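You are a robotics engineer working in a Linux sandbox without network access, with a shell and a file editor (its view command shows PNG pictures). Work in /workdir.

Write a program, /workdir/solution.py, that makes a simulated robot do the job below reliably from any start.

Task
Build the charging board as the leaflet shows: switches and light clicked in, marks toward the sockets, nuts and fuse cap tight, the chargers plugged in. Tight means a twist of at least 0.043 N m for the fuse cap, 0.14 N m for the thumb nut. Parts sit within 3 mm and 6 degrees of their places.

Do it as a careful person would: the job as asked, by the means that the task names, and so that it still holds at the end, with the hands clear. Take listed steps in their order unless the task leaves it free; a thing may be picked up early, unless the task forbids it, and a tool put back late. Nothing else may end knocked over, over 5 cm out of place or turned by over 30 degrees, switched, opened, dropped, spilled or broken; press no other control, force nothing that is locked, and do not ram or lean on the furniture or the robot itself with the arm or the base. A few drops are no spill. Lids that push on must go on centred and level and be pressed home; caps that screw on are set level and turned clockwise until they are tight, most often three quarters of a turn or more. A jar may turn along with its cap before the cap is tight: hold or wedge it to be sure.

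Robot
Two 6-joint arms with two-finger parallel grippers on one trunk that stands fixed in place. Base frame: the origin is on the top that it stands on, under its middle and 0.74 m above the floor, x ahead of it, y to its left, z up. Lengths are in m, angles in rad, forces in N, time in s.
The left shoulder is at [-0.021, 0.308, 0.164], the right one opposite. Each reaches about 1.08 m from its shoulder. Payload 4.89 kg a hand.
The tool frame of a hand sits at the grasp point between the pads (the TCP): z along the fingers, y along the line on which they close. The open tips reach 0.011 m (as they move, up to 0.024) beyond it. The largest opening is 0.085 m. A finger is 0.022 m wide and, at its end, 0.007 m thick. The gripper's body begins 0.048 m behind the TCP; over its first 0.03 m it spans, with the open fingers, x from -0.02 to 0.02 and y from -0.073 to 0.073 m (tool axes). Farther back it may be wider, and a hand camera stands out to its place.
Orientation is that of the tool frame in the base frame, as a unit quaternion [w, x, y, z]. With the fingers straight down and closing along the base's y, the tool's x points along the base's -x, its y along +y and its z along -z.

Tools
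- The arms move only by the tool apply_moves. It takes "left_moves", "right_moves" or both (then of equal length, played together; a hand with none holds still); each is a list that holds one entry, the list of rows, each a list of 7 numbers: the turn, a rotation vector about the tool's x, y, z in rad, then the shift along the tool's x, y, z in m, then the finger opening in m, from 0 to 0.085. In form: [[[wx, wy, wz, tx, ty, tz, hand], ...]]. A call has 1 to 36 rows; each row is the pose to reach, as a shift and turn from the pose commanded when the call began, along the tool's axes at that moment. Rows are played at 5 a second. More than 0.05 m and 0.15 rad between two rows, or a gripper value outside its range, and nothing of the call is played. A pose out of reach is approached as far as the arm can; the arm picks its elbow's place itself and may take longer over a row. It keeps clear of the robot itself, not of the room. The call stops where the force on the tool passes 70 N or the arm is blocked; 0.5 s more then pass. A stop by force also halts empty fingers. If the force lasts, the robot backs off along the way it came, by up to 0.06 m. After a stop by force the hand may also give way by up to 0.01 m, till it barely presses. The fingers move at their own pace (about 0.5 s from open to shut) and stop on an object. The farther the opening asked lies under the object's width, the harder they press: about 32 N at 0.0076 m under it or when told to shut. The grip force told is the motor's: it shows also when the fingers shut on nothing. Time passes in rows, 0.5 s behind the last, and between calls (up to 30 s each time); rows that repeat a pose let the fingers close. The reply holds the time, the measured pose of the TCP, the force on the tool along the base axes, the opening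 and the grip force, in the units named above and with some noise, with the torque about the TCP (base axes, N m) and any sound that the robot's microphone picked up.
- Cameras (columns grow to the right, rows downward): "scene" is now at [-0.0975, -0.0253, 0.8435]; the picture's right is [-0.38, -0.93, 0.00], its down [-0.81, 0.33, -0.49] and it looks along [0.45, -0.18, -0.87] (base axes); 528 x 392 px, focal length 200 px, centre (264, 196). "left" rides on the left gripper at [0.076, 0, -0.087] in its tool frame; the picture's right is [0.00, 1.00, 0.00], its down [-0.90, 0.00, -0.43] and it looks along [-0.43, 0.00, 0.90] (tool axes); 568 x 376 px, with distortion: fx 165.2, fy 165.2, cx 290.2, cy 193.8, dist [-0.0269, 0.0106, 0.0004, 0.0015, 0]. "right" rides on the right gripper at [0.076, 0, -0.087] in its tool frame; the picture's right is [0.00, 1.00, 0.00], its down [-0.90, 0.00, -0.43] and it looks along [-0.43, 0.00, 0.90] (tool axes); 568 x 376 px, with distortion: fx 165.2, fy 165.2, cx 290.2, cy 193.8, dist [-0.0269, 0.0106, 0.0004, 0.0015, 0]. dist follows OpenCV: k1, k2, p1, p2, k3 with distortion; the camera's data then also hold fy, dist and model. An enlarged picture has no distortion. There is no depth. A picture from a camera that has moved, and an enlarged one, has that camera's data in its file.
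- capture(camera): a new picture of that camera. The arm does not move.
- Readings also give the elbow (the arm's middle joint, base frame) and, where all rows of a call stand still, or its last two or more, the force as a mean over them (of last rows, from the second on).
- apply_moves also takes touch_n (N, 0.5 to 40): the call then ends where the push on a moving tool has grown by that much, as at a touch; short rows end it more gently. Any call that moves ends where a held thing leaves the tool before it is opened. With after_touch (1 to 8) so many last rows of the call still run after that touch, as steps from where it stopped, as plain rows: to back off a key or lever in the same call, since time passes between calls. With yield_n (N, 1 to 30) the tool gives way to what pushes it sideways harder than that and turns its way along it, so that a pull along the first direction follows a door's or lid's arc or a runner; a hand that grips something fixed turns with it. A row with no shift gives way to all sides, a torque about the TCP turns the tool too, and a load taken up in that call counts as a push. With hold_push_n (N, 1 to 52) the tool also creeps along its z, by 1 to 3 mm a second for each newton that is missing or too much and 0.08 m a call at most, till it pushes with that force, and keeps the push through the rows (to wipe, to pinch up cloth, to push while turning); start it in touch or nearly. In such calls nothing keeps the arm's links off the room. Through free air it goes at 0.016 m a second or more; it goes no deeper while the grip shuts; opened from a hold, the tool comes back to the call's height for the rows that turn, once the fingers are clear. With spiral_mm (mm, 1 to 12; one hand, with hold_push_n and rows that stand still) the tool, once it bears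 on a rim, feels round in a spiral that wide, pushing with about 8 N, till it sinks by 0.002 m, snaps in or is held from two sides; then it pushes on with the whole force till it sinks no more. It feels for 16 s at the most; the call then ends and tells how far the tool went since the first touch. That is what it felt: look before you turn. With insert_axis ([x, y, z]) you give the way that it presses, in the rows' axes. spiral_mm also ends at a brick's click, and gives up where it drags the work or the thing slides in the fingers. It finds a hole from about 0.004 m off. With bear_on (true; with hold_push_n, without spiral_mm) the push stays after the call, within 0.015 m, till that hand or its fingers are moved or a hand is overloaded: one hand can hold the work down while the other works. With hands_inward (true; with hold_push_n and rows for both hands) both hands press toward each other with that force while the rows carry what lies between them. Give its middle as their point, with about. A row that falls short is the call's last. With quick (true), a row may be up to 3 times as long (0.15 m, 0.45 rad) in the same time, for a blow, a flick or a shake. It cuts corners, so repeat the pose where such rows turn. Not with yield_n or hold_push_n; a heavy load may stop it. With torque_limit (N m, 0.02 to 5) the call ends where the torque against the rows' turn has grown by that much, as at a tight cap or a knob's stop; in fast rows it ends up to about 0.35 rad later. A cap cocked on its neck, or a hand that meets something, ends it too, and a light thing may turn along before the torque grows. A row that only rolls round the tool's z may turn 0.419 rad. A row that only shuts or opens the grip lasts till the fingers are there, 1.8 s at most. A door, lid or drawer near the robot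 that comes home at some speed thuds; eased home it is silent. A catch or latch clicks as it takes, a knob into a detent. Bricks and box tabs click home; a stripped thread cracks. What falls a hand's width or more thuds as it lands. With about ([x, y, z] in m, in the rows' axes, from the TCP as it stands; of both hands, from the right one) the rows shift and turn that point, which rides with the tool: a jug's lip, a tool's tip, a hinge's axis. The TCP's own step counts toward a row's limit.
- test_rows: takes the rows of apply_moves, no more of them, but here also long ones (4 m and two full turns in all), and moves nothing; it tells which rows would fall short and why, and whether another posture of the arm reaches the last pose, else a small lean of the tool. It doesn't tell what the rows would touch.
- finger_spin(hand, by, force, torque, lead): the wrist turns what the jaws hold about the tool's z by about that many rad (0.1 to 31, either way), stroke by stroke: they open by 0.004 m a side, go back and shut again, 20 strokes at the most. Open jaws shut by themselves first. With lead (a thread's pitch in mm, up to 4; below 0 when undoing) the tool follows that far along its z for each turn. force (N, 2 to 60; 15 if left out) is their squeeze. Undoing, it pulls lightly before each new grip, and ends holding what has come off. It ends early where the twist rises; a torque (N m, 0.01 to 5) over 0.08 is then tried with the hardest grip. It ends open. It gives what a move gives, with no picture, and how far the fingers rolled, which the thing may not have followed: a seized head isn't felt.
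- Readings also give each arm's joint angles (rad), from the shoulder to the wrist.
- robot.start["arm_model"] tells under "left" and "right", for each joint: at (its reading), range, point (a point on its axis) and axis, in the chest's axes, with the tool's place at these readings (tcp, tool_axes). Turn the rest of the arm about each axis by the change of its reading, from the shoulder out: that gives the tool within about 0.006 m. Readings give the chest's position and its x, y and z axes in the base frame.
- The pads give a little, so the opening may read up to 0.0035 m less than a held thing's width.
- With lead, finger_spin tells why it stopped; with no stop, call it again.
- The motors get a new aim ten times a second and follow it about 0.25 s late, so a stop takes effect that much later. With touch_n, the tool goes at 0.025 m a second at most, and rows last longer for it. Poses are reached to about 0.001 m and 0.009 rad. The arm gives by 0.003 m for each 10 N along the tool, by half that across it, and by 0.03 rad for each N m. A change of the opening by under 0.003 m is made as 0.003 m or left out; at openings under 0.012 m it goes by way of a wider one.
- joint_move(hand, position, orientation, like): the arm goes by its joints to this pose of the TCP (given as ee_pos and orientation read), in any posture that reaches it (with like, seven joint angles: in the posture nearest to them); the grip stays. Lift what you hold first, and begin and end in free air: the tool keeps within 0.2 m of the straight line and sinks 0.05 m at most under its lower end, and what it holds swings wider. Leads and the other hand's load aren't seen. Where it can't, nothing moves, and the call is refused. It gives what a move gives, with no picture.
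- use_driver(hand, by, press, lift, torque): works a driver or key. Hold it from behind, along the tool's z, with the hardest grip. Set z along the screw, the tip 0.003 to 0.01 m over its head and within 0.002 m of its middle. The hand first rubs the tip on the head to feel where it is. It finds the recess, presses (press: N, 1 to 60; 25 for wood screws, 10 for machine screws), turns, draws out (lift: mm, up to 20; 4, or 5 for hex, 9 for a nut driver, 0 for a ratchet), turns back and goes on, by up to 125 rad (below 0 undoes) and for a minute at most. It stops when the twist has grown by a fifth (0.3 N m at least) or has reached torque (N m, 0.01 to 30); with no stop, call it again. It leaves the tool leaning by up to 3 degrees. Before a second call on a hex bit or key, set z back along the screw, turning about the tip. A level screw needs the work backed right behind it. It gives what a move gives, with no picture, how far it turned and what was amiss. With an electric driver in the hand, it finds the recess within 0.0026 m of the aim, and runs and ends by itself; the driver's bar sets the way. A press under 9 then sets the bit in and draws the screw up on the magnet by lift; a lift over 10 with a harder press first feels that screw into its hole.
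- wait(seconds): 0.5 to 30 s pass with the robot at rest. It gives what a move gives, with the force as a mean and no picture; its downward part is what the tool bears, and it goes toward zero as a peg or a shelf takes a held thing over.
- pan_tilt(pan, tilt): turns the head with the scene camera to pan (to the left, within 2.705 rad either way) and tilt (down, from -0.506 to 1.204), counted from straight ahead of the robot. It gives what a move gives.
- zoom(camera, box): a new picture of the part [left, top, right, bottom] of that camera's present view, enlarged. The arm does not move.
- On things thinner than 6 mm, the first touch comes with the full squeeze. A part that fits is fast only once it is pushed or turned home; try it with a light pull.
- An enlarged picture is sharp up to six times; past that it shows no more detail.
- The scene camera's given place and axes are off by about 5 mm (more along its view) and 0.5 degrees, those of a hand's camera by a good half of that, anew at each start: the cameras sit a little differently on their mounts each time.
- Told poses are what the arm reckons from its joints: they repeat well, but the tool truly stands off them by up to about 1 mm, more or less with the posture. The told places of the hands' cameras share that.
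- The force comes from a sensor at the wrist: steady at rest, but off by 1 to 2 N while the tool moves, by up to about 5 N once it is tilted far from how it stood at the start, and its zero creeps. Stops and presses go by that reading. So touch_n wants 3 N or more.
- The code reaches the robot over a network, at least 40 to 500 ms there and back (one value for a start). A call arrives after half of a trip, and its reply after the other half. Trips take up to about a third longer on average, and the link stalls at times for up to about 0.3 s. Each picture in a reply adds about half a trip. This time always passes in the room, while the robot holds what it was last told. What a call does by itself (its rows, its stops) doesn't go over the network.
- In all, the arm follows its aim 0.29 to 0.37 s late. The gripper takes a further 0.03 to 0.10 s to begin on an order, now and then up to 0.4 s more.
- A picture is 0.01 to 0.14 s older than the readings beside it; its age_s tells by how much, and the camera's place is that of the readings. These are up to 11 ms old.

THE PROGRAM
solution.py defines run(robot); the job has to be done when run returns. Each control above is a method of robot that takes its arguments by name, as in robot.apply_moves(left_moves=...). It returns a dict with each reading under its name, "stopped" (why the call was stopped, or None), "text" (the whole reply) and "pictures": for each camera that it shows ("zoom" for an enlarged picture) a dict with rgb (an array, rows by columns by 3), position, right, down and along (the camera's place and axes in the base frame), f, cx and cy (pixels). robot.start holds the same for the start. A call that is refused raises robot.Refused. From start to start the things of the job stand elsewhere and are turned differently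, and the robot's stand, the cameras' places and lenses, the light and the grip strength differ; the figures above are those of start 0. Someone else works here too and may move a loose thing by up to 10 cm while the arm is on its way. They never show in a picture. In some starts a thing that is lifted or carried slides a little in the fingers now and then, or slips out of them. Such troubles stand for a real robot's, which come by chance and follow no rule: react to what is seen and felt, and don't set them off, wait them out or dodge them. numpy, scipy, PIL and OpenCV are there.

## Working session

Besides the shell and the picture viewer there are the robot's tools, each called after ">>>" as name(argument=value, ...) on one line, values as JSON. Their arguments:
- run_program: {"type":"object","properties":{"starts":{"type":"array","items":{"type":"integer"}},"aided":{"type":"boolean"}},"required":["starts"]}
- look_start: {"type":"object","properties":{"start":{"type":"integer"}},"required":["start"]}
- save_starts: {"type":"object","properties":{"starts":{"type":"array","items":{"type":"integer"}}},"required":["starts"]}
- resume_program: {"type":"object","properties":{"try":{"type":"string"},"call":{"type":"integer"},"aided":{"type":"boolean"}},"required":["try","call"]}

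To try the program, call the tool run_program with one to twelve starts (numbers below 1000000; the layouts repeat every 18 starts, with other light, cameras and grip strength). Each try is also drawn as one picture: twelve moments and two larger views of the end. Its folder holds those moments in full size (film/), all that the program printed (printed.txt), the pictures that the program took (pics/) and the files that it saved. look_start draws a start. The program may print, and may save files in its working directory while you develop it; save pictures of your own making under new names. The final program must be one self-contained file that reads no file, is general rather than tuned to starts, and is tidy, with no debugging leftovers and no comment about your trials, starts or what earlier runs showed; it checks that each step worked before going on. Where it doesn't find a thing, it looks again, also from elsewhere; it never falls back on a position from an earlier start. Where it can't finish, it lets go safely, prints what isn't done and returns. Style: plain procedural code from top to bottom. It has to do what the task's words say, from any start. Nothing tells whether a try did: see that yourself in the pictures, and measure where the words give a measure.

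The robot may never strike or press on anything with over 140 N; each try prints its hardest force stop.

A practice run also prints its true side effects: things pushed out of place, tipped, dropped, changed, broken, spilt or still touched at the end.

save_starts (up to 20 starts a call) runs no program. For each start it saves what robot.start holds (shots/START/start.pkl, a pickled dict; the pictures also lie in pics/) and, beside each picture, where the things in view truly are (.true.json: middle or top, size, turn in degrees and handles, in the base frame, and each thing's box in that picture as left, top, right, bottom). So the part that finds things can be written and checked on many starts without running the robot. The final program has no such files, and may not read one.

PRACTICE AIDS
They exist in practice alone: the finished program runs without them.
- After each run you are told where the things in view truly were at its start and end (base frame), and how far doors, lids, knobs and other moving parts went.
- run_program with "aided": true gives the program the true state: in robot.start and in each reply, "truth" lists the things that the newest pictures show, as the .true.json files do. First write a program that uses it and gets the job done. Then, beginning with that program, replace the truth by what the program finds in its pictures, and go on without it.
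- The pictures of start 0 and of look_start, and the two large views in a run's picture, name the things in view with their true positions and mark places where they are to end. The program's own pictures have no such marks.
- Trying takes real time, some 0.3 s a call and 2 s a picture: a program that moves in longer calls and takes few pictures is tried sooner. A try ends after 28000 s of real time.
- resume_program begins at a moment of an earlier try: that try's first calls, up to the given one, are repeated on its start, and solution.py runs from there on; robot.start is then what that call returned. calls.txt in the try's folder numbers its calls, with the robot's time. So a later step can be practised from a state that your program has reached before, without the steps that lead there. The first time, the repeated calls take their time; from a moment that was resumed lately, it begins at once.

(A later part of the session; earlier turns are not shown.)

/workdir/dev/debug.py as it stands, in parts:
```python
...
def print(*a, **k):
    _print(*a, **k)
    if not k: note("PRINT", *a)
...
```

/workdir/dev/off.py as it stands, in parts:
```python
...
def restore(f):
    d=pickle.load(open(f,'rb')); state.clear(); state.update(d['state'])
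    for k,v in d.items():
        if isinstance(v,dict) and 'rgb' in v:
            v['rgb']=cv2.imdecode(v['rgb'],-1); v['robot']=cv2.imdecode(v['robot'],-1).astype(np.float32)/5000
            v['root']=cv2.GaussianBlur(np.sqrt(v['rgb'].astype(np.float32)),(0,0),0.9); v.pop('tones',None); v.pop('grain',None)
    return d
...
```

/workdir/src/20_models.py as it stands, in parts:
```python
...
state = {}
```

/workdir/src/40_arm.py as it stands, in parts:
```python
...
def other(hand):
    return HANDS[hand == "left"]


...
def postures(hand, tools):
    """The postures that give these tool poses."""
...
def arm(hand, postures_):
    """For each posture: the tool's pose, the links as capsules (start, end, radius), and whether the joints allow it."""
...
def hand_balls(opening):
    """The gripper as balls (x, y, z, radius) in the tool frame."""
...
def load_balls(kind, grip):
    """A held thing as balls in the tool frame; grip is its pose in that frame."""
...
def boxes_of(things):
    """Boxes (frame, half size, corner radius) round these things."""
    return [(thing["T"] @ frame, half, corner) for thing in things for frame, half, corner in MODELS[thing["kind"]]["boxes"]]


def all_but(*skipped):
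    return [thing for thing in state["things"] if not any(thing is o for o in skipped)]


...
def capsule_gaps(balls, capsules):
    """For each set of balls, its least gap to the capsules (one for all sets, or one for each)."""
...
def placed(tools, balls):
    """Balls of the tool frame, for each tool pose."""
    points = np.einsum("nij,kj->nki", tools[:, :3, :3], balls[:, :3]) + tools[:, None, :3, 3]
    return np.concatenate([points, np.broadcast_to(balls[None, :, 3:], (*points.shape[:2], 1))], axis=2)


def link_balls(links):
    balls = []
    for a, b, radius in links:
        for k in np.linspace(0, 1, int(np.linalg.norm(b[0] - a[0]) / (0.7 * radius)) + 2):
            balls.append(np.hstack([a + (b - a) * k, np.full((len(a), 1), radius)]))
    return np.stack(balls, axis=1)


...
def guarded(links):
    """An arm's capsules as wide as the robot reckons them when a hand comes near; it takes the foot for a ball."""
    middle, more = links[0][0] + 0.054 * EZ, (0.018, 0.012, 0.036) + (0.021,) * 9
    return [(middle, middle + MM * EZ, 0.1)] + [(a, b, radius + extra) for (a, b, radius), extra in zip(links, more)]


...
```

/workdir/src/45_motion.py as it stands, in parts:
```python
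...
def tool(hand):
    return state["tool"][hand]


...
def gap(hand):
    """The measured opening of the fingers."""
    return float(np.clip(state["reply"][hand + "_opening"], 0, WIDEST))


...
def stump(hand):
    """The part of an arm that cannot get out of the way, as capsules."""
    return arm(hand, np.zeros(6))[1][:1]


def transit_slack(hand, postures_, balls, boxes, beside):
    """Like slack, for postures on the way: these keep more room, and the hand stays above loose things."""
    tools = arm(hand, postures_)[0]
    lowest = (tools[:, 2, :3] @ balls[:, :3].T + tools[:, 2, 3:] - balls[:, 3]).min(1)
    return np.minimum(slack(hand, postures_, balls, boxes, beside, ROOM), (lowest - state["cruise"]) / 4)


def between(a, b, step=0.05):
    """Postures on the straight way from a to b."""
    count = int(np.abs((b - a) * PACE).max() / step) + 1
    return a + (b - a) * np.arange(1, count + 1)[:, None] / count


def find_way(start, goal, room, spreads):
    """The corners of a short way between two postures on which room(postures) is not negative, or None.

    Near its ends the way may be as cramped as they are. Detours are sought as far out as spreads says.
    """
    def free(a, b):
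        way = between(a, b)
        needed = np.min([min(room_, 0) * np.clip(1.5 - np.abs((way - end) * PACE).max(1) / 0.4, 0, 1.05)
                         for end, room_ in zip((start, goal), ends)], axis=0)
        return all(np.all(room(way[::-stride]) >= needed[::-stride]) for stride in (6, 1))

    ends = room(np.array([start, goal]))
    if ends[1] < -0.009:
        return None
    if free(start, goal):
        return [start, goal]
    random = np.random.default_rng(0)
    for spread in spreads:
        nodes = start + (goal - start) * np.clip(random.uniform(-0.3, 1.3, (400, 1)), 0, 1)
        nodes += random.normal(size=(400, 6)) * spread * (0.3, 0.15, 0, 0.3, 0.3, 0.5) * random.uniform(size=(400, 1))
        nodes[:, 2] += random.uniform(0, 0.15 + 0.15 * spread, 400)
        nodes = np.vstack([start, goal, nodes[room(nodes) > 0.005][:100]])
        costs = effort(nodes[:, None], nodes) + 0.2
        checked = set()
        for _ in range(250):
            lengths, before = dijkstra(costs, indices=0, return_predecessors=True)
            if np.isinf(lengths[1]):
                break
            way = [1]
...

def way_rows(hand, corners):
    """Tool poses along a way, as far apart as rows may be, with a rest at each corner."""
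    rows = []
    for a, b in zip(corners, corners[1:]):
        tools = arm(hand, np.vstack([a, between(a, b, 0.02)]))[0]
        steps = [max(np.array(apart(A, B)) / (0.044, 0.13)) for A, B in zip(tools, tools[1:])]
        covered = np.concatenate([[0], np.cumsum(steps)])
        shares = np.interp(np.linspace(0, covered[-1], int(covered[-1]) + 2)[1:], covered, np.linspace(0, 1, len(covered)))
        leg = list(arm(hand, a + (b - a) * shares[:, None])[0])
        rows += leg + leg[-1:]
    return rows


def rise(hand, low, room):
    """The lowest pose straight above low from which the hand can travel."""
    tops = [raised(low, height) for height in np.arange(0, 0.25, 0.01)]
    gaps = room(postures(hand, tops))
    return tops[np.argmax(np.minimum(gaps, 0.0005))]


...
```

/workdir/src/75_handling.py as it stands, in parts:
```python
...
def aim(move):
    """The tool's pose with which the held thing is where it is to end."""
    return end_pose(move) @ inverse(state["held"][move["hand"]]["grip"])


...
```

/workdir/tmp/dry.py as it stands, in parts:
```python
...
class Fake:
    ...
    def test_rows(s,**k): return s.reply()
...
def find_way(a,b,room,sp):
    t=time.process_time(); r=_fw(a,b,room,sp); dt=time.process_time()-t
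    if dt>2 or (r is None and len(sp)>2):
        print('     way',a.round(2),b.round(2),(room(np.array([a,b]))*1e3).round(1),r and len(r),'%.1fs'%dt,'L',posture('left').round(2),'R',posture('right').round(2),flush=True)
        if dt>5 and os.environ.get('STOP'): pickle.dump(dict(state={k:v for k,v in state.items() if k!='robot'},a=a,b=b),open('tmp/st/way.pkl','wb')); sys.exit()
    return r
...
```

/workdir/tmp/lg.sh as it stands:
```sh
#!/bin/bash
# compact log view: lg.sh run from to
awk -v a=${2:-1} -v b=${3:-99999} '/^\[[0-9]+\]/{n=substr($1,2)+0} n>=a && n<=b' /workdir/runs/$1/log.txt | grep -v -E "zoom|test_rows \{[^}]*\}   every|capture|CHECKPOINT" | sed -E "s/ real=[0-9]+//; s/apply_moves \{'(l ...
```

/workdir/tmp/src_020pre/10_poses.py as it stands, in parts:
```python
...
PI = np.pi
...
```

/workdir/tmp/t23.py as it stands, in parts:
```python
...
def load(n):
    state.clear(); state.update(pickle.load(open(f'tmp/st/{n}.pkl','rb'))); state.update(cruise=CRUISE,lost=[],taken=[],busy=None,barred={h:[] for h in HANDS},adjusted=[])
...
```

```bash
cd /workdir && cat > tmp/t41.py <<'E'
exec(open('/workdir/dev/off.py').read())
for f in sys.argv[1:]:
    d=restore(f); hand=list(state['held'])[0]; th=state['held'][hand]; move=th['move']
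    goal=aim(move)
    balls=np.vstack([hand_balls(gap(hand)), load_balls(th['kind'], th['grip'])]); boxes=boxes_of(all_but(th)); beside=stump(other(hand))
    room=lambda p: transit_slack(hand,p,balls,boxes,beside)
    first,last=rise(hand,tool(hand),room),rise(hand,goal,room)
    P=postures(hand,[first,last]); print(f,hand,'\n',P,room(P), 'barred',state['barred'][hand])
    way=between(*P); print('straight',room(way[::max(len(way)//12,1)]).round(3))
    for sp in ((0.3,1,2),(3,),(4,)):
        t=time.time(); w=find_way(*P,room,sp); print(sp,None if w is None else len(w), '%.1fs'%(time.time()-t))
        if w: print(np.array(w))
E
export OMP_NUM_THREADS=1 OPENBLAS_NUM_THREADS=1; ls runs/021_start47/05*took.pkl runs/021_start48/03*took.pkl runs/021_start38/02*took.pkl; python tmp/t41.py runs/021_start47/0526_took.pkl runs/021_start47/056?_took.pkl runs/021_start48/03[2-9]?_took.pkl runs/021_start38/02[45]?_took.pkl
```

```text
runs/021_start38/0202_took.pkl
runs/021_start38/0215_took.pkl
runs/021_start38/0228_took.pkl
runs/021_start38/0246_took.pkl
runs/021_start38/0261_took.pkl
runs/021_start38/0276_took.pkl
runs/021_start47/0500_took.pkl
runs/021_start47/0526_took.pkl
runs/021_start47/0538_took.pkl
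runs/021_start47/0562_took.pkl
runs/021_start47/0574_took.pkl
runs/021_start47/0586_took.pkl
runs/021_start47/0598_took.pkl
runs/021_start48/0303_took.pkl
runs/021_start48/0322_took.pkl
runs/021_start48/0334_took.pkl
runs/021_start48/0361_took.pkl
runs/021_start48/0373_took.pkl
runs/021_start48/0385_took.pkl
runs/021_start48/0398_took.pkl
runs/021_start47/0526_took.pkl left 
 [[ 1.9938  0.3174  0.107   0.3669  2.2881  2.0923]
 [ 1.0712  0.9799  0.1059 -0.7211  1.2249  2.7732]] [0.0019 0.002 ] barred [array([1.1038, 0.3171, 0.1655, 0.2335, 1.2767, 1.0909])]
straight [ 0.002 -0.007 -0.019 -0.056 -0.062 -0.027 -0.001 -0.002 -0.016 -0.018 -0.004  0.001]
(0.3, 1, 2) None 2.9s
(3,) None 1.0s
(4,) 3 0.9s
[[ 1.9938  0.3174  0.107   0.3669  2.2881  2.0923]
 [ 1.1234  0.2957  0.4739 -0.2738  1.3493  1.9618]
 [ 1.0712  0.9799  0.1059 -0.7211  1.2249  2.7732]]
runs/021_start47/0562_took.pkl left 
 [[ 1.9988  0.319   0.1078  0.352   2.2848  2.0894]
 [ 1.1999  0.4965  0.1065 -0.0218  0.7854  1.6022]] [0.0019 0.002 ] barred [array([1.1038, 0.3171, 0.1655, 0.2335, 1.2767, 1.0909]), array([ 1.0712,  0.9799,  0.0259, -0.7211,  1.2249,  2.7732]), array([ 1.0065,  0.9683,  0.026 , -0.5225,  0.9536,  2.3525])]
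straight [ 0.002  0.001  0.    -0.    -0.    -0.02  -0.044 -0.066 -0.068 -0.046 -0.025 -0.006  0.001  0.001]
(0.3, 1, 2) None 2.8s
(3,) None 0.9s
(4,) None 0.9s
runs/021_start48/0322_took.pkl left 
 [[ 2.1144  0.3593  0.1074  0.419   2.2604 -0.9575]
 [ 0.8064  0.7902  0.1068  0.348   0.851  -2.0765]] [0.002 0.002] barred []
straight [ 0.002 -0.018 -0.071 -0.051 -0.009 -0.001 -0.001 -0.001 -0.001 -0.001  0.     0.001  0.002]
(0.3, 1, 2) None 2.7s
(3,) None 0.9s
(4,) None 1.0s
runs/021_start48/0334_took.pkl left 
 [[ 2.117   0.3589  0.1079  0.4238  2.2548 -0.9497]
 [ 1.3274  0.4954  0.107   0.5362  0.9657 -2.3779]] [0.002 0.002] barred [array([ 0.8064,  0.7902,  0.0268,  0.348 ,  0.851 , -2.0765])]
straight [ 0.002  0.001 -0.017 -0.042 -0.058 -0.066 -0.063 -0.051 -0.037 -0.027 -0.007  0.     0.001  0.002]
(0.3, 1, 2) None 2.8s
(3,) None 0.9s
(4,) None 1.0s
runs/021_start48/0361_took.pkl left 
 [[ 2.117   0.3587  0.1076  0.4171  2.2556 -0.9549]
 [ 1.2902  0.5174  0.1072  0.2699  0.8237 -1.9588]] [0.002 0.002] barred [array([ 0.8064,  0.7902,  0.0268,  0.348 ,  0.851 , -2.0765]), array([ 1.3274,  0.4954,  0.027 ,  0.5362,  0.9657, -2.3779])]
straight [ 0.002  0.001 -0.011 -0.03  -0.042 -0.052 -0.062 -0.068 -0.063 -0.063 -0.039 -0.013  0.001  0.002]
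(0.3, 1, 2) None 2.8s
(3,) None 1.0s
(4,) None 0.9s
runs/021_start48/0373_took.pkl left 
 [[ 2.1142  0.3571  0.1073  0.4284  2.2521 -0.949 ]
 [ 1.2908  0.5175  0.1066  0.2698  0.8235 -1.9568]] [0.002 0.002] barred []
straight [ 0.002  0.001 -0.012 -0.032 -0.043 -0.053 -0.063 -0.068 -0.062 -0.062 -0.039 -0.013  0.001  0.002]
(0.3, 1, 2) None 2.8s
(3,) None 1.0s
(4,) None 0.9s
runs/021_start48/0385_took.pkl left 
 [[ 2.1216  0.3582  0.1076  0.4352  2.2552 -0.9383]
 [ 1.4137  0.3399  0.1077 -0.4815  2.2178  0.8566]] [0.0021 0.002 ] barred [array([ 1.2908,  0.5175,  0.0266,  0.2698,  0.8235, -1.9568])]
straight [ 0.002  0.001  0.    -0.    -0.001 -0.001 -0.001 -0.001 -0.001 -0.     0.     0.001  0.002]
(0.3, 1, 2) 3 0.1s
[[ 2.1216  0.3582  0.1076  0.4352  2.2552 -0.9383]
 [ 1.7919  0.3407  0.14   -0.0021  2.2292 -0.0368]
 [ 1.4137  0.3399  0.1077 -0.4815  2.2178  0.8566]]
(3,) 3 0.1s
[[ 2.1216  0.3582  0.1076  0.4352  2.2552 -0.9383]
 [ 1.4179  0.3368  0.1222 -0.4918  2.1224  0.7215]
 [ 1.4137  0.3399  0.1077 -0.4815  2.2178  0.8566]]
(4,) 3 0.1s
[[ 2.1216  0.3582  0.1076  0.4352  2.2552 -0.9383]
 [ 1.4092  0.3355  0.1258 -0.5083  2.09    0.702 ]
 [ 1.4137  0.3399  0.1077 -0.4815  2.2178  0.8566]]
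runs/021_start48/0398_took.pkl left 
 [[ 0.9433  0.3225  0.124   0.0048  1.5688  0.5567]
 [ 1.0894  0.7358  0.122  -0.0012  1.571  -2.8   ]] [0.002  0.0015] barred [array([ 1.2908,  0.5175,  0.0266,  0.2698,  0.8235, -1.9568])]
straight [0.002 0.002 0.002 0.002 0.002 0.002 0.002 0.002 0.002 0.002 0.002 0.002 0.002 0.002]
(0.3, 1, 2) 2 0.0s
[[ 0.9433  0.3225  0.124   0.0048  1.5688  0.5567]
 [ 1.0894  0.7358  0.122  -0.0012  1.571  -2.8   ]]
(3,) 2 0.0s
[[ 0.9433  0.3225  0.124   0.0048  1.5688  0.5567]
 [ 1.0894  0.7358  0.122  -0.0012  1.571  -2.8   ]]
(4,) 2 0.0s
[[ 0.9433  0.3225  0.124   0.0048  1.5688  0.5567]
 [ 1.0894  0.7358  0.122  -0.0012  1.571  -2.8   ]]
runs/021_start38/0246_took.pkl left 
 [[ 1.2377  0.5566  0.1071  0.7581  1.7731 -0.2134]
 [ 1.2259  0.9651  0.1072 -0.7355  1.8774  0.3204]] [0.0021 0.002 ] barred []
straight [ 0.002  0.001  0.    -0.    -0.001 -0.001 -0.001 -0.001 -0.001 -0.001 -0.     0.     0.001  0.001]
(0.3, 1, 2) 3 0.1s
[[ 1.2377  0.5566  0.1071  0.7581  1.7731 -0.2134]
 [ 1.2532  0.7507  0.1396  0.0347  1.8173  0.0628]
 [ 1.2259  0.9651  0.1072 -0.7355  1.8774  0.3204]]
(3,) 3 0.1s
[[ 1.2377  0.5566  0.1071  0.7581  1.7731 -0.2134]
 [ 1.1948  0.7807  0.1634 -0.0273  1.8054  0.0815]
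 [ 1.2259  0.9651  0.1072 -0.7355  1.8774  0.3204]]
(4,) 3 0.0s
[[ 1.2377  0.5566  0.1071  0.7581  1.7731 -0.2134]
 [ 1.1828  0.7788  0.1775 -0.0092  1.7966  0.0797]
 [ 1.2259  0.9651  0.1072 -0.7355  1.8774  0.3204]]
```

```bash
cd /workdir && N=60 W=330 tmp/lg.sh 021_start38 239 262; cat > tmp/t42.py <<'E'
exec(open('/workdir/dev/off.py').read())
import inspect as I
src=open('/workdir/src/45_motion.py').read(); src=src[src.index('def find_way'):src.index('def way_rows')]
variants={'old':src,
 'mix':src.replace('(400, 1)), 0, 1)','(400, 6)), 0, 1)'),
 'mix+reach':src.replace('(400, 1)), 0, 1)','(400, 6)), 0, 1)').replace("        nodes[:, 2] +=","        nodes[::2, 1] = random.uniform(0.15, 0.4, 200)\n        nodes[:, 2] +="),
 'mix+upright':src.replace('(400, 1)), 0, 1)','(400, 6)), 0, 1)').replace("        nodes[:, 2] +=","        nodes[::2, (1, 3, 4)] = random.normal((0.27, 0, PI / 2), (0.05, 0.2, 0.3), (200, 3))\n        nodes[:, 2] +="),
}
for f in sys.argv[1:]:
    d=restore(f); hand=list(state['held'])[0]; th=state['held'][hand]; move=th['move']
    goal=aim(move)
    balls=np.vstack([hand_balls(gap(hand)), load_balls(th['kind'], th['grip'])]); boxes=boxes_of(all_but(th)); beside=stump(other(hand))
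    room=lambda p: transit_slack(hand,p,balls,boxes,beside)
    first,last=rise(hand,tool(hand),room),rise(hand,goal,room)
    P=postures(hand,[first,last]); print(f)
    for k,v in variants.items():
        out=[]; t=time.time(); ww=None
        for seed in range(3):
            exec(v.replace('default_rng(0)',f'default_rng({seed})')); w=find_way(*P,room,(0.3,1,2)); out.append(None if w is None else len(w)); ww=w or ww
        print('  ',k,out,'%.1fs'%((time.time()-t)/3), '' if ww is None else np.array(ww[1:-1]).round(2).tolist())
E
export OMP_NUM_THREADS=1 OPENBLAS_NUM_THREADS=1; python tmp/t42.py runs/021_start47/0526_took.pkl runs/021_start47/056?_took.pkl runs/021_start48/03[236][241]_took.pkl
```

```text
 proud small switch -0.1 sup 1.00 TRUE d=[-0.4 -0.2 -0. ] z=[0.018, 0.052] tilt=0
 STEP 7 (small switch, (60, -37, 18))
 PRINT small switch at (60, -37) mm
 plan small switch [ 0.0755 -0.297 0.011 ] 0.5s None
 plan small switch [ 0.1621 -0.1248 0.011 ] 0.7s (left, [0.34, -0.52, 0.0], tilt 45, up then 1, w 38 o 54 cost 2.5)
[241] t=408.1 l10} p=[ 0.1629 -0.1358 0.0977] F=[-0.8, -0.3, -0.5] o=0.054 g=0.2 
 inspect small switch True at [ 0.1613 -0.1238 0.011 ] up [1. 0. 0.] moved [ 0. 0.63 -1.03] rot [-0.32 -0. -0. ] sup 0.93
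 plan small switch [ 0.1613 -0.1238 0.011 ] 0.7s (left, [0.34, -0.52, 0.0], tilt 45, up then 1, w 38 o 54 cost 1.5)
[244] t=413.4 l6, touch_n: 5.0} p=[ 0.1616 -0.1336 0.0271] F=[-0.6, 0.0, -0.3] o=0.054 g=0.0 
[245] t=415.1 l1} p=[ 0.1616 -0.1336 0.0272] F=[-0.7, 0.2, -0.2] o=0.038 g=25.0 
 took small switch in hand [ 0.36 -0.06 -0.32] rot [ 0.01 0.01 -0.07] sup 0.81 TRUE d=[ 0.2 -0.1 -0.3] z=[0.0, 0.022] tilt=90
[248] t=417.3 r5} p=[ 0.026 -0.1382 0.4998] F=[0.1, -0.3, -0.3] o=0.06 g=0.0 
[249] t=417.3 test_rows {left_moves: 28} left hand would fall short: row 23, 24, 25, 26, 27, 28 (row 23: the arm would meet the robots body; short by 0.014 m and 0.017 rad; no clear posture reaches the last pose from here; it does with the tool turned by [-0.122, 0.14, -0.192] rad about the base axes)
 PRINT trouble: the left arm finds no way
[251] t=419.8 l8} p=[ 0.1618 -0.1342 0.107 ] F=[-0.9, -0.2, -1.1] o=0.038 g=26.1 
[252] t=424.2 l7, touch_n: 3.0} p=[ 0.1618 -0.1342 0.0273] F=[-0.7, -0.3, 0.4] o=0.038 g=25.8 TOUCH row 7
 off [ 418.81 -165.15 11.48] rot [-33.32 -85.18 -33.28]
[253] t=425.2 l1} p=[ 0.1618 -0.1342 0.0273] F=[-0.6, -0.2, -0.2] o=0.05 g=0.0 
[254] t=426.5 l3} p=[ 0.1618 -0.1342 0.0723] F=[-1.1, -0.2, -0.7] o=0.05 g=0.0 
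 plan small switch [ 0.0755 -0.297 0.011 ] 0.5s None
 plan small switch [ 0.1613 -0.1241 0.0116] 0.7s (left, [0.34, -0.52, 0.0], tilt 52, up then 1, w 38 o 54 cost 1.4)
[256] t=429.7 l6} p=[ 0.1619 -0.1352 0.0963] F=[-0.7, -0.3, -0.3] o=0.054 g=0.1 
 inspect small switch True at [ 0.1612 -0.1241 0.011 ] up [1. 0. 0.] moved [-0.48 0.13 0.01] rot [-0.17 -0.24 -0.12] sup 0.94
 plan small switch [ 0.1612 -0.1241 0.011 ] 0.7s (left, [0.34, -0.52, 0.0], tilt 52, up then 1, w 38 o 54 cost 1.6)
[259] t=435.1 l6, touch_n: 5.0} p=[ 0.162 -0.1348 0.0264] F=[-0.7, -0.1, -0.1] o=0.054 g=0.1 
[260] t=436.7 l1} p=[ 0.162 -0.1348 0.0265] F=[-0.9, -0.1, 0.1] o=0.038 g=25.6 
 took small switch in hand [ 0.01 -0.02 0.04] rot [-0. -0.02 0.02] sup 0.83 TRUE d=[-0.2 -0.3 -0.3] z=[0.0, 0.022] tilt=90
runs/021_start47/0526_took.pkl
   old [None, None, None] 2.9s 
   mix [3, 3, 3] 0.7s [[1.39, 0.32, 0.27, -0.64, 2.32, 2.12]]
   mix+reach [3, 3, 3] 0.4s [[1.39, 0.32, 0.23, -0.64, 2.32, 2.12]]
   mix+upright [3, 3, 4] 0.5s [[1.49, 0.27, 0.17, -0.22, 2.1, 2.74], [1.42, 0.33, 0.17, -0.39, 2.06, 2.74]]
runs/021_start47/0562_took.pkl
   old [None, 4, None] 3.0s [[1.44, 0.26, 0.21, 0.23, 2.03, 2.01], [1.09, 0.33, 0.31, 0.01, 1.37, 1.66]]
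   mix [4, 4, 4] 2.4s [[1.17, 0.25, 0.28, -0.2, 1.6, 2.16], [1.21, 0.5, 0.28, -0.02, 1.11, 1.69]]
   mix+reach [4, 4, 4] 1.9s [[1.49, 0.31, 0.23, 0.05, 2.32, 2.06], [1.19, 0.32, 0.2, 0.01, 2.06, 1.86]]
   mix+upright [4, 4, 4] 1.9s [[1.64, 0.33, 0.26, -0.03, 2.11, 1.91], [1.21, 0.35, 0.26, -0.0, 2.07, 1.95]]
runs/021_start48/0322_took.pkl
   old [None, None, None] 2.9s 
   mix [3, 3, None] 2.8s [[1.19, 0.26, 0.36, -0.04, 2.41, -1.84]]
   mix+reach [3, 3, 3] 0.9s [[1.54, 0.28, 0.4, 0.06, 2.26, -1.72]]
   mix+upright [3, 3, 3] 0.4s [[1.29, 0.24, 0.25, -0.1, 1.59, -1.16]]
runs/021_start48/0334_took.pkl
   old [None, None, None] 3.0s 
   mix [None, 4, None] 3.5s [[1.48, 0.26, 0.27, 0.08, 1.99, -1.56], [1.16, 0.53, 0.36, 0.51, 1.1, -1.91]]
   mix+reach [4, 4, None] 3.6s [[1.39, 0.17, 0.29, 0.46, 2.09, -1.57], [1.16, 0.34, 0.35, 0.63, 1.58, -2.06]]
   mix+upright [4, 4, 4] 2.9s [[1.37, 0.28, 0.31, -0.05, 1.62, -1.26], [1.25, 0.49, 0.22, 0.25, 1.74, -1.71]]
runs/021_start48/0361_took.pkl
   old [None, None, None] 3.1s 
   mix [4, None, None] 3.5s [[1.53, 0.15, 0.36, 0.64, 1.77, -0.7], [1.22, 0.5, 0.3, 0.49, 1.43, -0.99]]
   mix+reach [4, 4, None] 3.7s [[1.19, 0.27, 0.24, -0.08, 2.16, -1.18], [1.27, 0.42, 0.26, 0.08, 1.57, -1.37]]
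   mix+upright [4, 4, 4] 3.1s [[1.27, 0.27, 0.3, -0.14, 1.64, -1.29], [1.22, 0.51, 0.22, 0.13, 1.67, -1.53]]
```

```bash
cd /workdir && N=70 W=260 tmp/lg.sh 021_start47 12 100; ls runs/021_start47 | grep -E "^00[0-9][0-9].*jpg" | tr '\n' ' '
```

```text
 survey missing {}
 STEP 0 (socket, (-60, 33, 18))
 PRINT socket at (-60, 33) mm
 plan socket [ 0.1634 -0.3573 0.015 ] 0.9s (left, [0.34, -0.56, 0.0], tilt 29, up then 1, w 50 o 66 cost 8.4)
[14] t=49.7 l11} p=[ 0.208 -0.1849 0.18 ] F=[0.2, 0.1, -0.7] o=0.0851 g=0.1 
[17] t=55.1 l14} p=[ 0.4132 -0.2948 0.165 ] F=[0.2, -2.1, -2.2] o=0.0851 g=0.0 
[20] t=59.7 l10} p=[ 0.3538 -0.235 0.1647] F=[1.3, -2.8, -1.4] o=0.0851 g=0.1 
[23] t=63.7 l8} p=[ 0.2093 -0.2563 0.1641] F=[1.3, 1.4, 0.3] o=0.0851 g=0.1 
 mount left [ 1.67 -0.1 3.34] rot [ 0.2 -0.12 -0.24] scene [ 2.63 -0.06 -0.81] rot [-0.02 0.02 0.06] base [ 292.21 -272.04 0. ] rot [ 0. 0. -45.03]
[26] t=72.5 l26} p=[ 0.1779 -0.3301 0.1069] F=[0.5, -2.0, -1.6] o=0.0664 g=0.1 
[27] t=74.9 l6} p=[ 0.174 -0.3443 0.096 ] F=[1.0, -2.2, -1.8] o=0.0664 g=0.0 
 inspect socket True at [ 0.1623 -0.36 0.015 ] up [0. 0. 1.] moved [0.38 0.36 0. ] rot [ 0. 0. -0.53] sup 1.00
 plan socket [ 0.1623 -0.36 0.015 ] 0.9s (left, [0.34, -0.56, 0.0], tilt 29, up then 1, w 50 o 66 cost 3.2)
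[30] t=82.0 l6, touch_n: 5.0} p=[ 0.173 -0.3466 0.0264] F=[1.1, -2.8, -1.2] o=0.0664 g=0.0 
[31] t=84.1 l1} p=[ 0.1731 -0.3466 0.0267] F=[0.9, -2.9, -1.3] o=0.0499 g=31.9 
 took socket in hand [0.77 0.01 0.2 ] rot [-0.02 0.04 -0.01] sup 0.91 TRUE d=[ 0.8 -0.9 -0.1] z=[0.0, 0.03] tilt=0
[34] t=90.6 l20} p=[ 0.3401 -0.5442 0.1058] F=[-0.3, -1.9, -2.0] o=0.0508 g=31.3 
 sight socket in hand [0.19 0.01 0. ] rot [-0. -0.01 -0.01] sup 0.26 
[36] t=95.4 l7, touch_n: 3.0} p=[ 0.3403 -0.5435 0.0609] F=[0.3, -2.0, -1.2] o=0.0508 g=31.9 TOUCH row 5
 off [ 0.35 0.17 33.72] rot [ 0.1 -0.13 -0.11]
 PRINT trouble: the resting place is taken
[38] t=99.5 l12} p=[ 0.1732 -0.348 0.2274] F=[0.7, -3.1, -1.7] o=0.0508 g=32.4 
[39] t=105.5 l13, touch_n: 3.0} p=[ 0.174 -0.3482 0.1187] F=[5.0, -5.5, -4.5] o=0.0508 g=31.8 TOUCH row 8
 off [-176.25 199.05 91.54] rot [ -0.14 -0.54 -39.78]
[40] t=107.8 l1} p=[ 0.1741 -0.3483 0.1188] F=[0.7, -2.5, -1.7] o=0.0636 g=0.1 
[41] t=109.6 l3} p=[ 0.1731 -0.3476 0.1643] F=[0.6, -2.7, -2.5] o=0.0636 g=0.1 
 plan socket [ 0.0776 -0.2784 0.015 ] 0.1s (left, FINAL, tilt 0, up then 1, w 44 o 60 cost 11.7)
[42] t=109.6 test_rows {left_moves: 11} left hand would fall short: row 11 (row 11: the arm would meet the robots body; short by 0.005 m and 0.0 rad; no clear posture reaches the last pose from here; it does with the tool turned by [0.0, -0.262, 0.0] rad about
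 plan socket [ 0.0776 -0.2784 0.015 ] 1.4s (left, [-0.06, -0.12, 0.0], tilt 29, up then 1, w 50 o 66 cost 2.9)
[44] t=115.1 l7} p=[ 0.0902 -0.2663 0.0975] F=[1.0, -2.3, -1.3] o=0.0664 g=0.1 
 inspect socket True at [ 0.0777 -0.2785 0.015 ] up [0. 0. 1.] moved [0.11 0.02 0. ] rot [ 0. 0. -1.17] sup 0.93
 plan socket [ 0.0777 -0.2785 0.015 ] 1.3s (left, [-0.06, -0.12, 0.0], tilt 29, up then 1, w 50 o 66 cost 2.6)
[47] t=122.8 l6, touch_n: 5.0} p=[ 0.0903 -0.2677 0.0252] F=[1.3, -2.7, -0.5] o=0.0664 g=0.0 
[48] t=124.9 l1} p=[ 0.0903 -0.2676 0.0255] F=[1.0, -3.0, -1.1] o=0.0499 g=31.4 
 took socket in hand [ 0.43 -0.08 -1.09] rot [-0.02 0.1 0.09] sup 0.87 TRUE d=[ 0.1 -1.1 -0.1] z=[0.0, 0.03] tilt=0
[51] t=129.9 l13} p=[-0.044 -0.1206 0.106 ] F=[2.1, -1.9, -1.3] o=0.0499 g=31.7 
 sight socket in hand [0.15 0.07 0.02] rot [-0.01 -0.16 0.03] sup 0.90 
[53] t=135.7 l7, touch_n: 3.0} p=[-0.0432 -0.1203 0.0254] F=[2.4, -2.0, -0.4] o=0.0499 g=31.5 TOUCH row 7
 off [ 0.1 0.87 -0.55] rot [ 0.36 0.22 -0.29]
[54] t=137.4 l1} p=[-0.0432 -0.1203 0.0254] F=[2.2, -2.3, -1.1] o=0.062 g=0.0 
[55] t=139.1 l3} p=[-0.0433 -0.12 0.0704] F=[2.1, -1.7, -1.3] o=0.0625 g=0.0 
 plan socket [-0.06 -0.12 0.015] 0.1s (right, FINAL, tilt 0, up then 1, w 44 o 60 cost 19.2)
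 PRINT trouble: the right arm finds no way
[56] t=146.2 pan_tilt {pan: -0.38035272075066323, tilt: 1.2} 
[58] t=151.7 l18} p=[0.3148 0.0839 0.4995] F=[0.2, -0.2, -1.0] o=0.062 g=0.2 
[60] t=153.8 r2} p=[-0.4137 -0.7307 0.3499] F=[0.2, -0.3, -0.1] o=0.0851 g=0.0 
 survey missing {}
 plan socket [ 0.1912 -0.4165 0.015 ] 2.2s (left, [0.38, -0.56, 0.025], tilt 38, up then 0, w 50 o 66 cost 5.7)
[69] t=170.4 l17} p=[ 0.1972 -0.4146 0.0992] F=[2.3, -2.9, -1.7] o=0.066 g=0.0 
 inspect socket True at [ 0.192 -0.4166 0.015 ] up [ 0. 0. -1.] moved [0.76 0.32 0. ] rot [ 0. -0. -0.22] sup 0.88
 plan socket [ 0.192 -0.4166 0.015 ] 2.1s (left, [0.38, -0.56, 0.025], tilt 38, up then 0, w 50 o 66 cost 3.7)
[72] t=178.5 l6, touch_n: 5.0} p=[ 0.1986 -0.4154 0.0383] F=[2.0, -3.3, -0.6] o=0.066 g=0.1 
[73] t=180.6 l1} p=[ 0.1986 -0.4154 0.0385] F=[2.4, -3.1, -0.6] o=0.0499 g=31.9 
 took socket in hand [ 0.32 -0.09 -0.26] rot [ 0. 0.07 -0.08] sup 0.78 TRUE d=[ 0.6 -0.2 -0.3] z=[0.0, 0.03] tilt=180
[75] t=180.6 test_rows {left_moves: 29} left hand would fall short: row 22, 23, 24, 25, 26, 27, 28, 29 (row 22: the arm would meet the robots body; short by 0.012 m and 0.07 rad; no clear posture reaches the last pose from here)
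 PRINT trouble: the left arm finds no way
[77] t=185.5 l8} p=[ 0.1987 -0.4151 0.1182] F=[2.7, -3.4, -1.8] o=0.0499 g=32.2 
[78] t=190.3 l7, touch_n: 3.0} p=[ 0.1993 -0.4148 0.0385] F=[1.9, -3.2, 0.1] o=0.0499 g=32.0 TOUCH row 7
 off [ 4.74 30.62 -233.64] rot [ 47.51 -80.32 -47.13]
[79] t=192.1 l1} p=[ 0.1993 -0.4148 0.0385] F=[1.7, -3.2, -0.8] o=0.062 g=0.0 
[80] t=193.9 l3} p=[ 0.1993 -0.4146 0.0838] F=[2.3, -3.1, -1.6] o=0.062 g=0.0 
 plan socket [ 0.1675 -0.0475 0.015 ] 0.1s (left, FINAL, tilt 0, up then 1, w 44 o 60 cost 12.5)
[82] t=198.3 l13} p=[ 0.1676 -0.0478 0.093 ] F=[0.4, -0.2, -0.5] o=0.0592 g=0.0 
 inspect socket True at [ 0.1678 -0.0469 0.015 ] up [0. 0. 1.] moved [ 0.01 -0.63 -0. ] rot [0. 0. 0.38] sup 0.94
 plan socket [ 0.1678 -0.0469 0.015 ] 0.1s (left, FINAL, tilt 0, up then 1, w 44 o 60 cost 11.2)
[85] t=204.0 l5, touch_n: 5.0} p=[ 0.1692 -0.0476 0.0419] F=[0.0, 0.3, -0.2] o=0.0592 g=0.0 
[86] t=206.1 l1} p=[ 0.1692 -0.0476 0.0421] F=[0.4, 0.0, -0.4] o=0.044 g=31.4 
 took socket in hand [-0.08 -0.02 -0.41] rot [ 0.01 0.11 -0.07] sup 0.96 TRUE d=[ 0.7 0.1 -0.3] z=[0.0, 0.03] tilt=0
[89] t=214.7 l30} p=[ 0.2737 -0.2065 0.1181] F=[-0.5, 0.3, -0.6] o=0.044 g=31.4 
 sight socket in hand [-0.08 -0.03 0.03] rot [0.01 0.03 0. ] sup 0.95 carrier moved [-0.35 0.51 0. ] rot [ 0. 0. -0.01] sup 0.99
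0012_survey.jpg 0024_adjust.jpg 0028_inspect.jpg 0032_took.jpg 0035_sight.jpg 0045_inspect.jpg 0049_took.jpg 0052_sight.jpg 0067_survey.jpg 0070_inspect.jpg 0074_took.jpg 0083_inspect.jpg 0087_took.jpg 0090_sight.jpg 0092_sight.jpg 0098_done.jpg 
```

```bash
cd /workdir && cat > tmp/t43.py <<'E'
exec(open('/workdir/dev/off.py').read())
import re
seen=set()
for run in sorted(glob.glob('runs/021*')):
    L=open(run+'/log.txt').read().splitlines()
    for l in L:
        m=re.match(r'\[(\d+)\].*test_rows.*? (left|right) hand would fall short.*?\(row (\d+): ([^;]*); short by (\S+) m',l)
        if not m: continue
        n=int(m[1]); hand=m[2]
        fs=[f for f in sorted(glob.glob(run+'/0*.pkl')) if int(os.path.basename(f)[:4])>=n]
        st=pickle.load(open(fs[0],'rb'))['state']; 
        if not st['barred'][hand]: print(run,n,'no bar'); continue
        cand=[b for b in st['barred'][hand] if tuple(b) not in seen]
        if not cand: continue
        b=cand[0]; seen.add(tuple(b))
        tools,links,_=arm(hand,b); o=stump(other(hand))
        ball=guarded(o)[:1]
        per=[capsule_gaps(link_balls([k]),o)[0] for k in links[3:]]
        perb=[capsule_gaps(link_balls([k]),ball)[0] for k in links[3:]]
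        F=placed(tools,hand_balls(0.06))
        own=[capsule_gaps(link_balls([k]),links[:2])[0] for k in links[4:]]
        print(run[5:],n,hand,m[4][-16:],m[5],tools[0,:3,3].round(3),b.round(2),'\n     col',np.round(per,3),'ball',np.round(perb,3),'hand',capsule_gaps(F,guarded(o)).round(3),'own',np.round(own,3),capsule_gaps(F,guarded(links[:3])).round(3), capsule_gaps(link_balls(links[6:]), links[2:3]).round(3))
E
export OMP_NUM_THREADS=1 OPENBLAS_NUM_THREADS=1; python tmp/t43.py
```

```text
021_start38 249 left the robot's body 0.014 [ 0.329 -0.509  0.094] [ 1.23  0.97  0.09 -0.74  1.88  0.32] 
     col [0.341 0.177 0.061 0.051 0.066] ball [0.367 0.174 0.077 0.07  0.101] hand [0.065] own [0.31  0.63  0.625 0.702] [0.412] [0.294]
021_start47 42 left the robot's body 0.005 [ 0.078 -0.278  0.043] [ 1.35  0.69  0.04  0.    1.57 -1.03] 
     col [0.519 0.203 0.155 0.061 0.037] ball [0.556 0.23  0.191 0.124 0.051] hand [0.002] own [0.303 0.488 0.484 0.582] [0.415] [0.29]
runs/021_start47 75 no bar
021_start47 459 left the robot's body 0.013 [ 0.03  -0.072  0.071] [ 1.3   0.47  0.07  0.44  1.46 -1.34] 
     col [0.629 0.318 0.27  0.163 0.173] ball [0.665 0.342 0.301 0.197 0.186] hand [0.164] own [0.291 0.394 0.395 0.423] [0.313] [0.277]
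021_start47 463 left the robot's body 0.014 [ 0.03  -0.072  0.031] [ 1.3   0.47  0.03  0.44  1.46 -1.34] 
     col [0.604 0.305 0.256 0.151 0.158] ball [0.64  0.32  0.277 0.171 0.17 ] hand [0.158] own [0.288 0.383 0.382 0.422] [0.319] [0.273]
021_start47 467 left the robot's body 0.014 [ 0.025 -0.074  0.071] [ 1.4   0.48  0.07  0.44  1.64 -1.72] 
     col [0.628 0.282 0.259 0.149 0.159] ball [0.663 0.312 0.292 0.186 0.179] hand [0.155] own [0.295 0.41  0.411 0.439] [0.321] [0.281]
021_start47 471 left the robot's body 0.013 [ 0.025 -0.074  0.031] [ 1.4   0.48  0.03  0.44  1.64 -1.72] 
     col [0.604 0.269 0.245 0.136 0.143] ball [0.639 0.288 0.268 0.16  0.162] hand [0.149] own [0.293 0.4   0.399 0.438] [0.327] [0.278]
021_start47 516 left the robot's body 0.008 [0.02  0.045 0.166] [1.1  0.32 0.17 0.23 1.28 1.09] 
     col [0.823 0.54  0.48  0.382 0.364] ball [0.848 0.561 0.505 0.413 0.374] hand [0.309] own [0.219 0.252 0.261 0.269] [0.18] [0.213]
021_start48 62 left the robot's body 0.008 [0.023 0.067 0.151] [ 1.3   0.33  0.15 -0.02  1.58  0.89] 
     col [0.886 0.551 0.521 0.42  0.397] ball [0.906 0.566 0.539 0.447 0.403] hand [0.343] own [0.181 0.2   0.209 0.248] [0.185] [0.178]
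```

```bash
cd /workdir && N=60 W=400 tmp/lg.sh 021_start47 437 475 | grep -v -E "took|off"; N=8 W=400 tmp/lg.sh 021_start48 58 64; grep -h "meet" runs/0{16,17,18,19,20,21}*/log.txt | grep -o "would meet [a-z' ]*" | sort | uniq -c
```

```text
 proud small switch -0.3 sup 1.00 TRUE d=[-0.2 1.2 -0. ] z=[0.018, 0.052] tilt=0
 STEP 7 (small switch, (60, -37, 18))
 PRINT small switch at (60, -37) mm
 plan small switch [ 0.0717 -0.0644 0.011 ] 0.5s None
 plan small switch [-0.0352 0.1195 0.011 ] 0.6s (left, [0.22, -0.04, 0.0], tilt 45, up then 1, w 38 o 54 cost 8.9)
[439] t=960.3 l28} p=[-0.0456 0.1198 0.0973] F=[-2.0, 2.5, -1.7] o=0.0539 g=0.1 
 inspect small switch True at [-0.0357 0.1201 0.011 ] up [1. 0. 0.] moved [0. 0.52 0.53] rot [-0.15 0. -0. ] sup 0.84
 plan small switch [-0.0357 0.1201 0.011 ] 0.5s (left, [0.22, -0.04, 0.0], tilt 45, up then 1, w 38 o 54 cost 3.1)
[442] t=966.7 l6, touch_n: 5.0} p=[-0.0438 0.1202 0.0277] F=[-2.0, 2.7, -1.6] o=0.0539 g=0.1 
[443] t=968.8 l1} p=[-0.0438 0.1202 0.0277] F=[-2.1, 2.8, -1.5] o=0.0381 g=31.5 
[446] t=977.3 l29} p=[ 0.2092 -0.0281 0.1073] F=[-2.4, 0.4, -2.7] o=0.0381 g=31.6 
 sight small switch in hand [-4.67 -0.08 5.75] rot [ 0. 15.35 0.01] sup 0.80 
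[448] t=983.4 l9, touch_n: 3.0} p=[ 0.2034 -0.0238 0.0333] F=[-2.0, 0.5, -4.8] o=0.0381 g=32.1 TOUCH row 8
 PRINT trouble: the resting place is taken
[450] t=991.1 l30} p=[-0.0454 0.121 0.1149] F=[-2.1, 2.6, -1.6] o=0.0381 g=31.8 
[451] t=996.3 l7, touch_n: 3.0} p=[-0.0461 0.1195 0.0279] F=[-2.2, 2.5, -0.2] o=0.0381 g=31.9 TOUCH row 7
[452] t=997.9 l1} p=[-0.046 0.1195 0.0279] F=[-2.1, 2.2, -1.1] o=0.0499 g=0.0 
[453] t=999.7 l3} p=[-0.0458 0.1201 0.0726] F=[-2.3, 2.8, -2.0] o=0.0499 g=0.1 
 plan small switch [ 0.0717 -0.0644 0.011 ] 0.5s None
 plan small switch [-0.0329 0.1191 0.007 ] 1.3s None
[455] t=1009.1 l22} p=[ 0.0717 -0.0649 0.1415] F=[0.1, -0.2, -0.8] o=0.0847 g=0.0 
 inspect small switch True at [ 0.071 -0.0626 0.011 ] up [1. 0. 0.] moved [ 0. -2.08 0.3 ] rot [-0.34 0. -0. ] sup 0.94
 plan small switch [ 0.071 -0.0626 0.011 ] 0.6s None
[458] t=1016.6 r16} p=[ 0.4681 -0.8109 0.3512] F=[-0.9, 0.1, -0.1] o=0.0601 g=0.0 
[459] t=1016.6 test_rows {left_moves: 13} left hand would fall short: row 10, 11, 12, 13 (row 10: the arm would meet the robots body; short by 0.013 m and 0.0 rad; no clear posture reaches the last pose from here; it does with the tool turned by [0.489, -0.105, -0.157] rad about the base axes)
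 nudged small switch [ 0.071 -0.0626 0.011 ] [ 0.071 -0.0626 0.011 ]
 plan small switch [ 0.071 -0.0626 0.011 ] 0.6s None
[461] t=1019.9 l2} p=[ 0.0707 -0.0624 0.1413] F=[0.2, -0.1, -0.5] o=0.0847 g=0.0 
 inspect small switch True at [ 0.071 -0.063 0.011] up [1. 0. 0.] moved [ 0. 0.33 -0.24] rot [-0.03 0. -0. ] sup 0.93
 plan small switch [ 0.071 -0.063 0.011] 0.6s None
[463] t=1019.9 test_rows {left_moves: 16} left hand would fall short: row 13, 14, 15, 16 (row 13: the arm would meet the robots body; short by 0.014 m and 0.0 rad; no clear posture reaches the last pose from here; it does with the tool turned by [0.524, 0.0, 0.0] rad about the base axes)
 nudged small switch [ 0.071 -0.063 0.011] [ 0.071 -0.063 0.011]
 plan small switch [ 0.071 -0.063 0.011] 0.6s None
[465] t=1025.7 l2} p=[ 0.0716 -0.0628 0.1405] F=[0.0, 0.4, -0.8] o=0.0847 g=0.0 
 inspect small switch True at [ 0.071 -0.0627 0.011 ] up [1. 0. 0.] moved [ 0. -0.23 0.15] rot [-0.05 -0. -0. ] sup 0.93
 plan small switch [ 0.071 -0.0627 0.011 ] 0.6s None
[467] t=1025.7 test_rows {left_moves: 24} left hand would fall short: row 21, 22, 23, 24 (row 21: the arm would meet the robots body; short by 0.014 m and 0.0 rad; no clear posture reaches the last pose from here; it does with the tool turned by [0.524, 0.0, 0.0] rad about the base axes)
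 nudged small switch [ 0.071 -0.0627 0.011 ] [ 0.071 -0.0627 0.011 ]
 plan small switch [ 0.071 -0.0627 0.011 ] 0.6s None
[469] t=1031.7 l2} p=[ 0.0716 -0.0629 0.1406] F=[-0.1, -0.1, -0.5] o=0.0847 g=0.1 
 inspect small switch True at [ 0.0712 -0.0629 0.011 ] up [1. 0. 0.] moved [0. 0.22 0.12] rot [0.06 0. 0. ] sup 0.94
 plan small switch [ 0.0712 -0.0629 0.011 ] 0.6s None
[471] t=1031.7 test_rows {left_moves: 28} left hand would fall short: row 25, 26, 27, 28 (row 25: the arm would meet the robots body; short by 0.013 m and 0.0 rad; no clear posture reaches the last pose from here; it does with the tool turned by [0.157, 0.471, 0.157] rad about the base axes)
 nudged small switch [ 0.0712 -0.0629 0.011 ] [ 0.0712 -0.0629 0.011 ]
 plan small switch [ 0.0712 -0.0629 0.011 ] 0.6s None
[473] t=1037.6 l2} p=[ 0.0716 -0.0628 0.1406] F=[-0.2, -0.3, -0.6] o=0.0847 g=0.1 
 inspect small switch True at [ 0.071 -0.0628 0.011 ] up [1. 0. 0.] moved [ 0. -0.17 -0.14] rot [-0.03 -0. -0. ] sup 0.93
 plan small switch [ 0.071 -0.0628 0.011 ] 0.6s None
[59] t=122.9 l5, touch_n: 5.0} p=[-0.0129 0.1339 0.0433] F=[0.1, 0.5, 0.6] o=0.0605 g=0.1 
[60] t=125.0 l1} p=[-0.0129 0.1339 0.0434] F=[0.2, 0.6, 0.4] o=0.0441 g=40.2 
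 took socket in hand [0.16 0.13 0.84] rot [-0.01 0.02 -0.01] sup 0.98 TRUE d=[ 0.2 -0. 0.3] z=[0.0, 0.03] tilt=0
[62] t=125.0 test_rows {left_moves: 22} left hand would fall short: row 8, 9, 10, 11, 12, 13, 14, 15, 16, 17 (row 8: the arm would meet the robots body; short by 0.008 m and 0.017 rad; another posture of the arm reaches the last pose)
[64] t=131.6 l19} p=[ 0.2407 -0.1621 0.1195] F=[-0.1, 0.7, 0.0] o=0.0441 g=39.9 
    141 would meet the other arm
    317 would meet the robot's body
```

```bash
cd /workdir && ls -t dev | head -20; cat runs/020_start0/solution.py | tail -45; ls tmp/*.py | tr '\n' ' '
```

```text
debug.py
fast.py
e8.py
off.py
e7.py
e6.py
e5.py
e3.py
e4.py
ed.py
e2.py
e1.py
xlib.py
meas3.py
meas2.py
v0.py
meas.py
        note("found", [(t["kind"], middle_of(t).round(3).tolist()) for t in state["things"] if not any(t is o for o in n)])
        show("wide", picture); dump(f"{DEV['n']:04d}_wide", picture=picture, before=n)
_print = print
def print(*a, **k):
    _print(*a, **k)
    if not k: note("PRINT", *a)
_do_step = do_step
def do_step(*step):
    i = STEPS.index(step); note("STEP", i, step); checkpoint(str(i))
    try:
        return _do_step(*step)
    except Exception:
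        note("CRASH", traceback.format_exc()); raise
def run(robot):
    import os, json
    begin(robot)
    rng = np.random.default_rng(int.from_bytes(os.urandom(4), "little"))
    state["cruise"] = 0.3
    out = open("probe.jsonl", "w")
    def go(hand, p):
        a = posture(hand); b = np.array(p)
        up = a.copy(); up[2] = max(a[2], 0.4)
        follow(hand, way_rows(hand, [a, up + 1e-6, np.r_[b[:2], max(b[2], 0.4), b[3:]], b + 1e-6]))
    for hand in ("left", "right"):
        if hand == "left":
            go("right", (-2.2, 0.5, 0.4, 0, PI / 2, 0)); go("left", (1.0, 0.7, 0.35, 0, PI / 2, 0))
        else:
            go("left", (0.3, 0.3, 0.45, 0, PI / 2, 0)); go("right", (0.3, 0.35, 0.35, 0, PI / 2, 0))
        n = 0
        while n < 55:
            phi = rng.uniform(-0.6, 2.3); u = np.array([np.cos(phi), np.sin(phi), 0])
            z = rng.choice([rng.uniform(0.015, 0.05), rng.uniform(0.02, 0.2)])
            R = turn(np.cross(EZ, u) * rng.uniform(-0.1, 0.95)) @ turn(u * rng.uniform(-0.5, 0.5)) @ turn(EZ * phi) @ DOWN[:3, :3] @ turn(EZ * (rng.choice([0, PI / 2, PI, -PI / 2]) + rng.uniform(-0.5, 0.5)))
            tools = [pose(FOOT + u * r + z * EZ, R) for r in np.arange(0.25, 0.049, -0.01)]
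            P = postures(hand, tools); opening = float(rng.choice([0.01, 0.04, 0.066, 0.085]))
            if not arm(hand, P[:11])[2].all() or slack(hand, P[:1], hand_balls(opening) * (1, 1, 1, 0), [], stump(other(hand)), -0.02)[0] < 0: continue
            way = list(arm(hand, posture(hand) + (P[0] - posture(hand)) * np.linspace(0, 1, 16)[1:, None])[0])
            state["opening"][hand] = opening
            rows = rows_to(hand, way + tools, 1.0)
            if len(rows) < 36: continue
            text = call("test_rows", **{hand + "_moves": [rows.tolist()]})["text"]
            m = re.search(r"\(row (\d+): (.*?); short by ([\d.]+) m and ([\d.]+)", text)
            out.write(json.dumps(dict(hand=hand, T=tools[0].tolist(), u=u.tolist(), opening=opening, hit=m and m.groups())) + "\n"); out.flush()
            n += 1
        state["opening"][hand] = 0.085
tmp/dry.py tmp/ed1.py tmp/m.py tmp/mont.py tmp/p.py tmp/p1.py tmp/p2.py tmp/p3.py tmp/t.py tmp/t1.py tmp/t10.py tmp/t11.py tmp/t12.py tmp/t13.py tmp/t14.py tmp/t15.py tmp/t16.py tmp/t17.py tmp/t18.py tmp/t19.py tmp/t2.py tmp/t20.py tmp/t21.py tmp/t22.py tmp/t23.py tmp/t24.py tmp/t25.py tmp/t26.py tmp/t27.py tmp/t28.py tmp/t3.py tmp/t30.py tmp/t31.py tmp/t32.py tmp/t33.py tmp/t34.py tmp/t35.py tmp/t36.py tmp/t37.py tmp/t38.py tmp/t39.py tmp/t4.py tmp/t40.py tmp/t41.py tmp/t42.py tmp/t43.py tmp/t5.py tmp/t6.py tmp/t7.py tmp/t8.py tmp/t9.py tmp/tm.py 
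```

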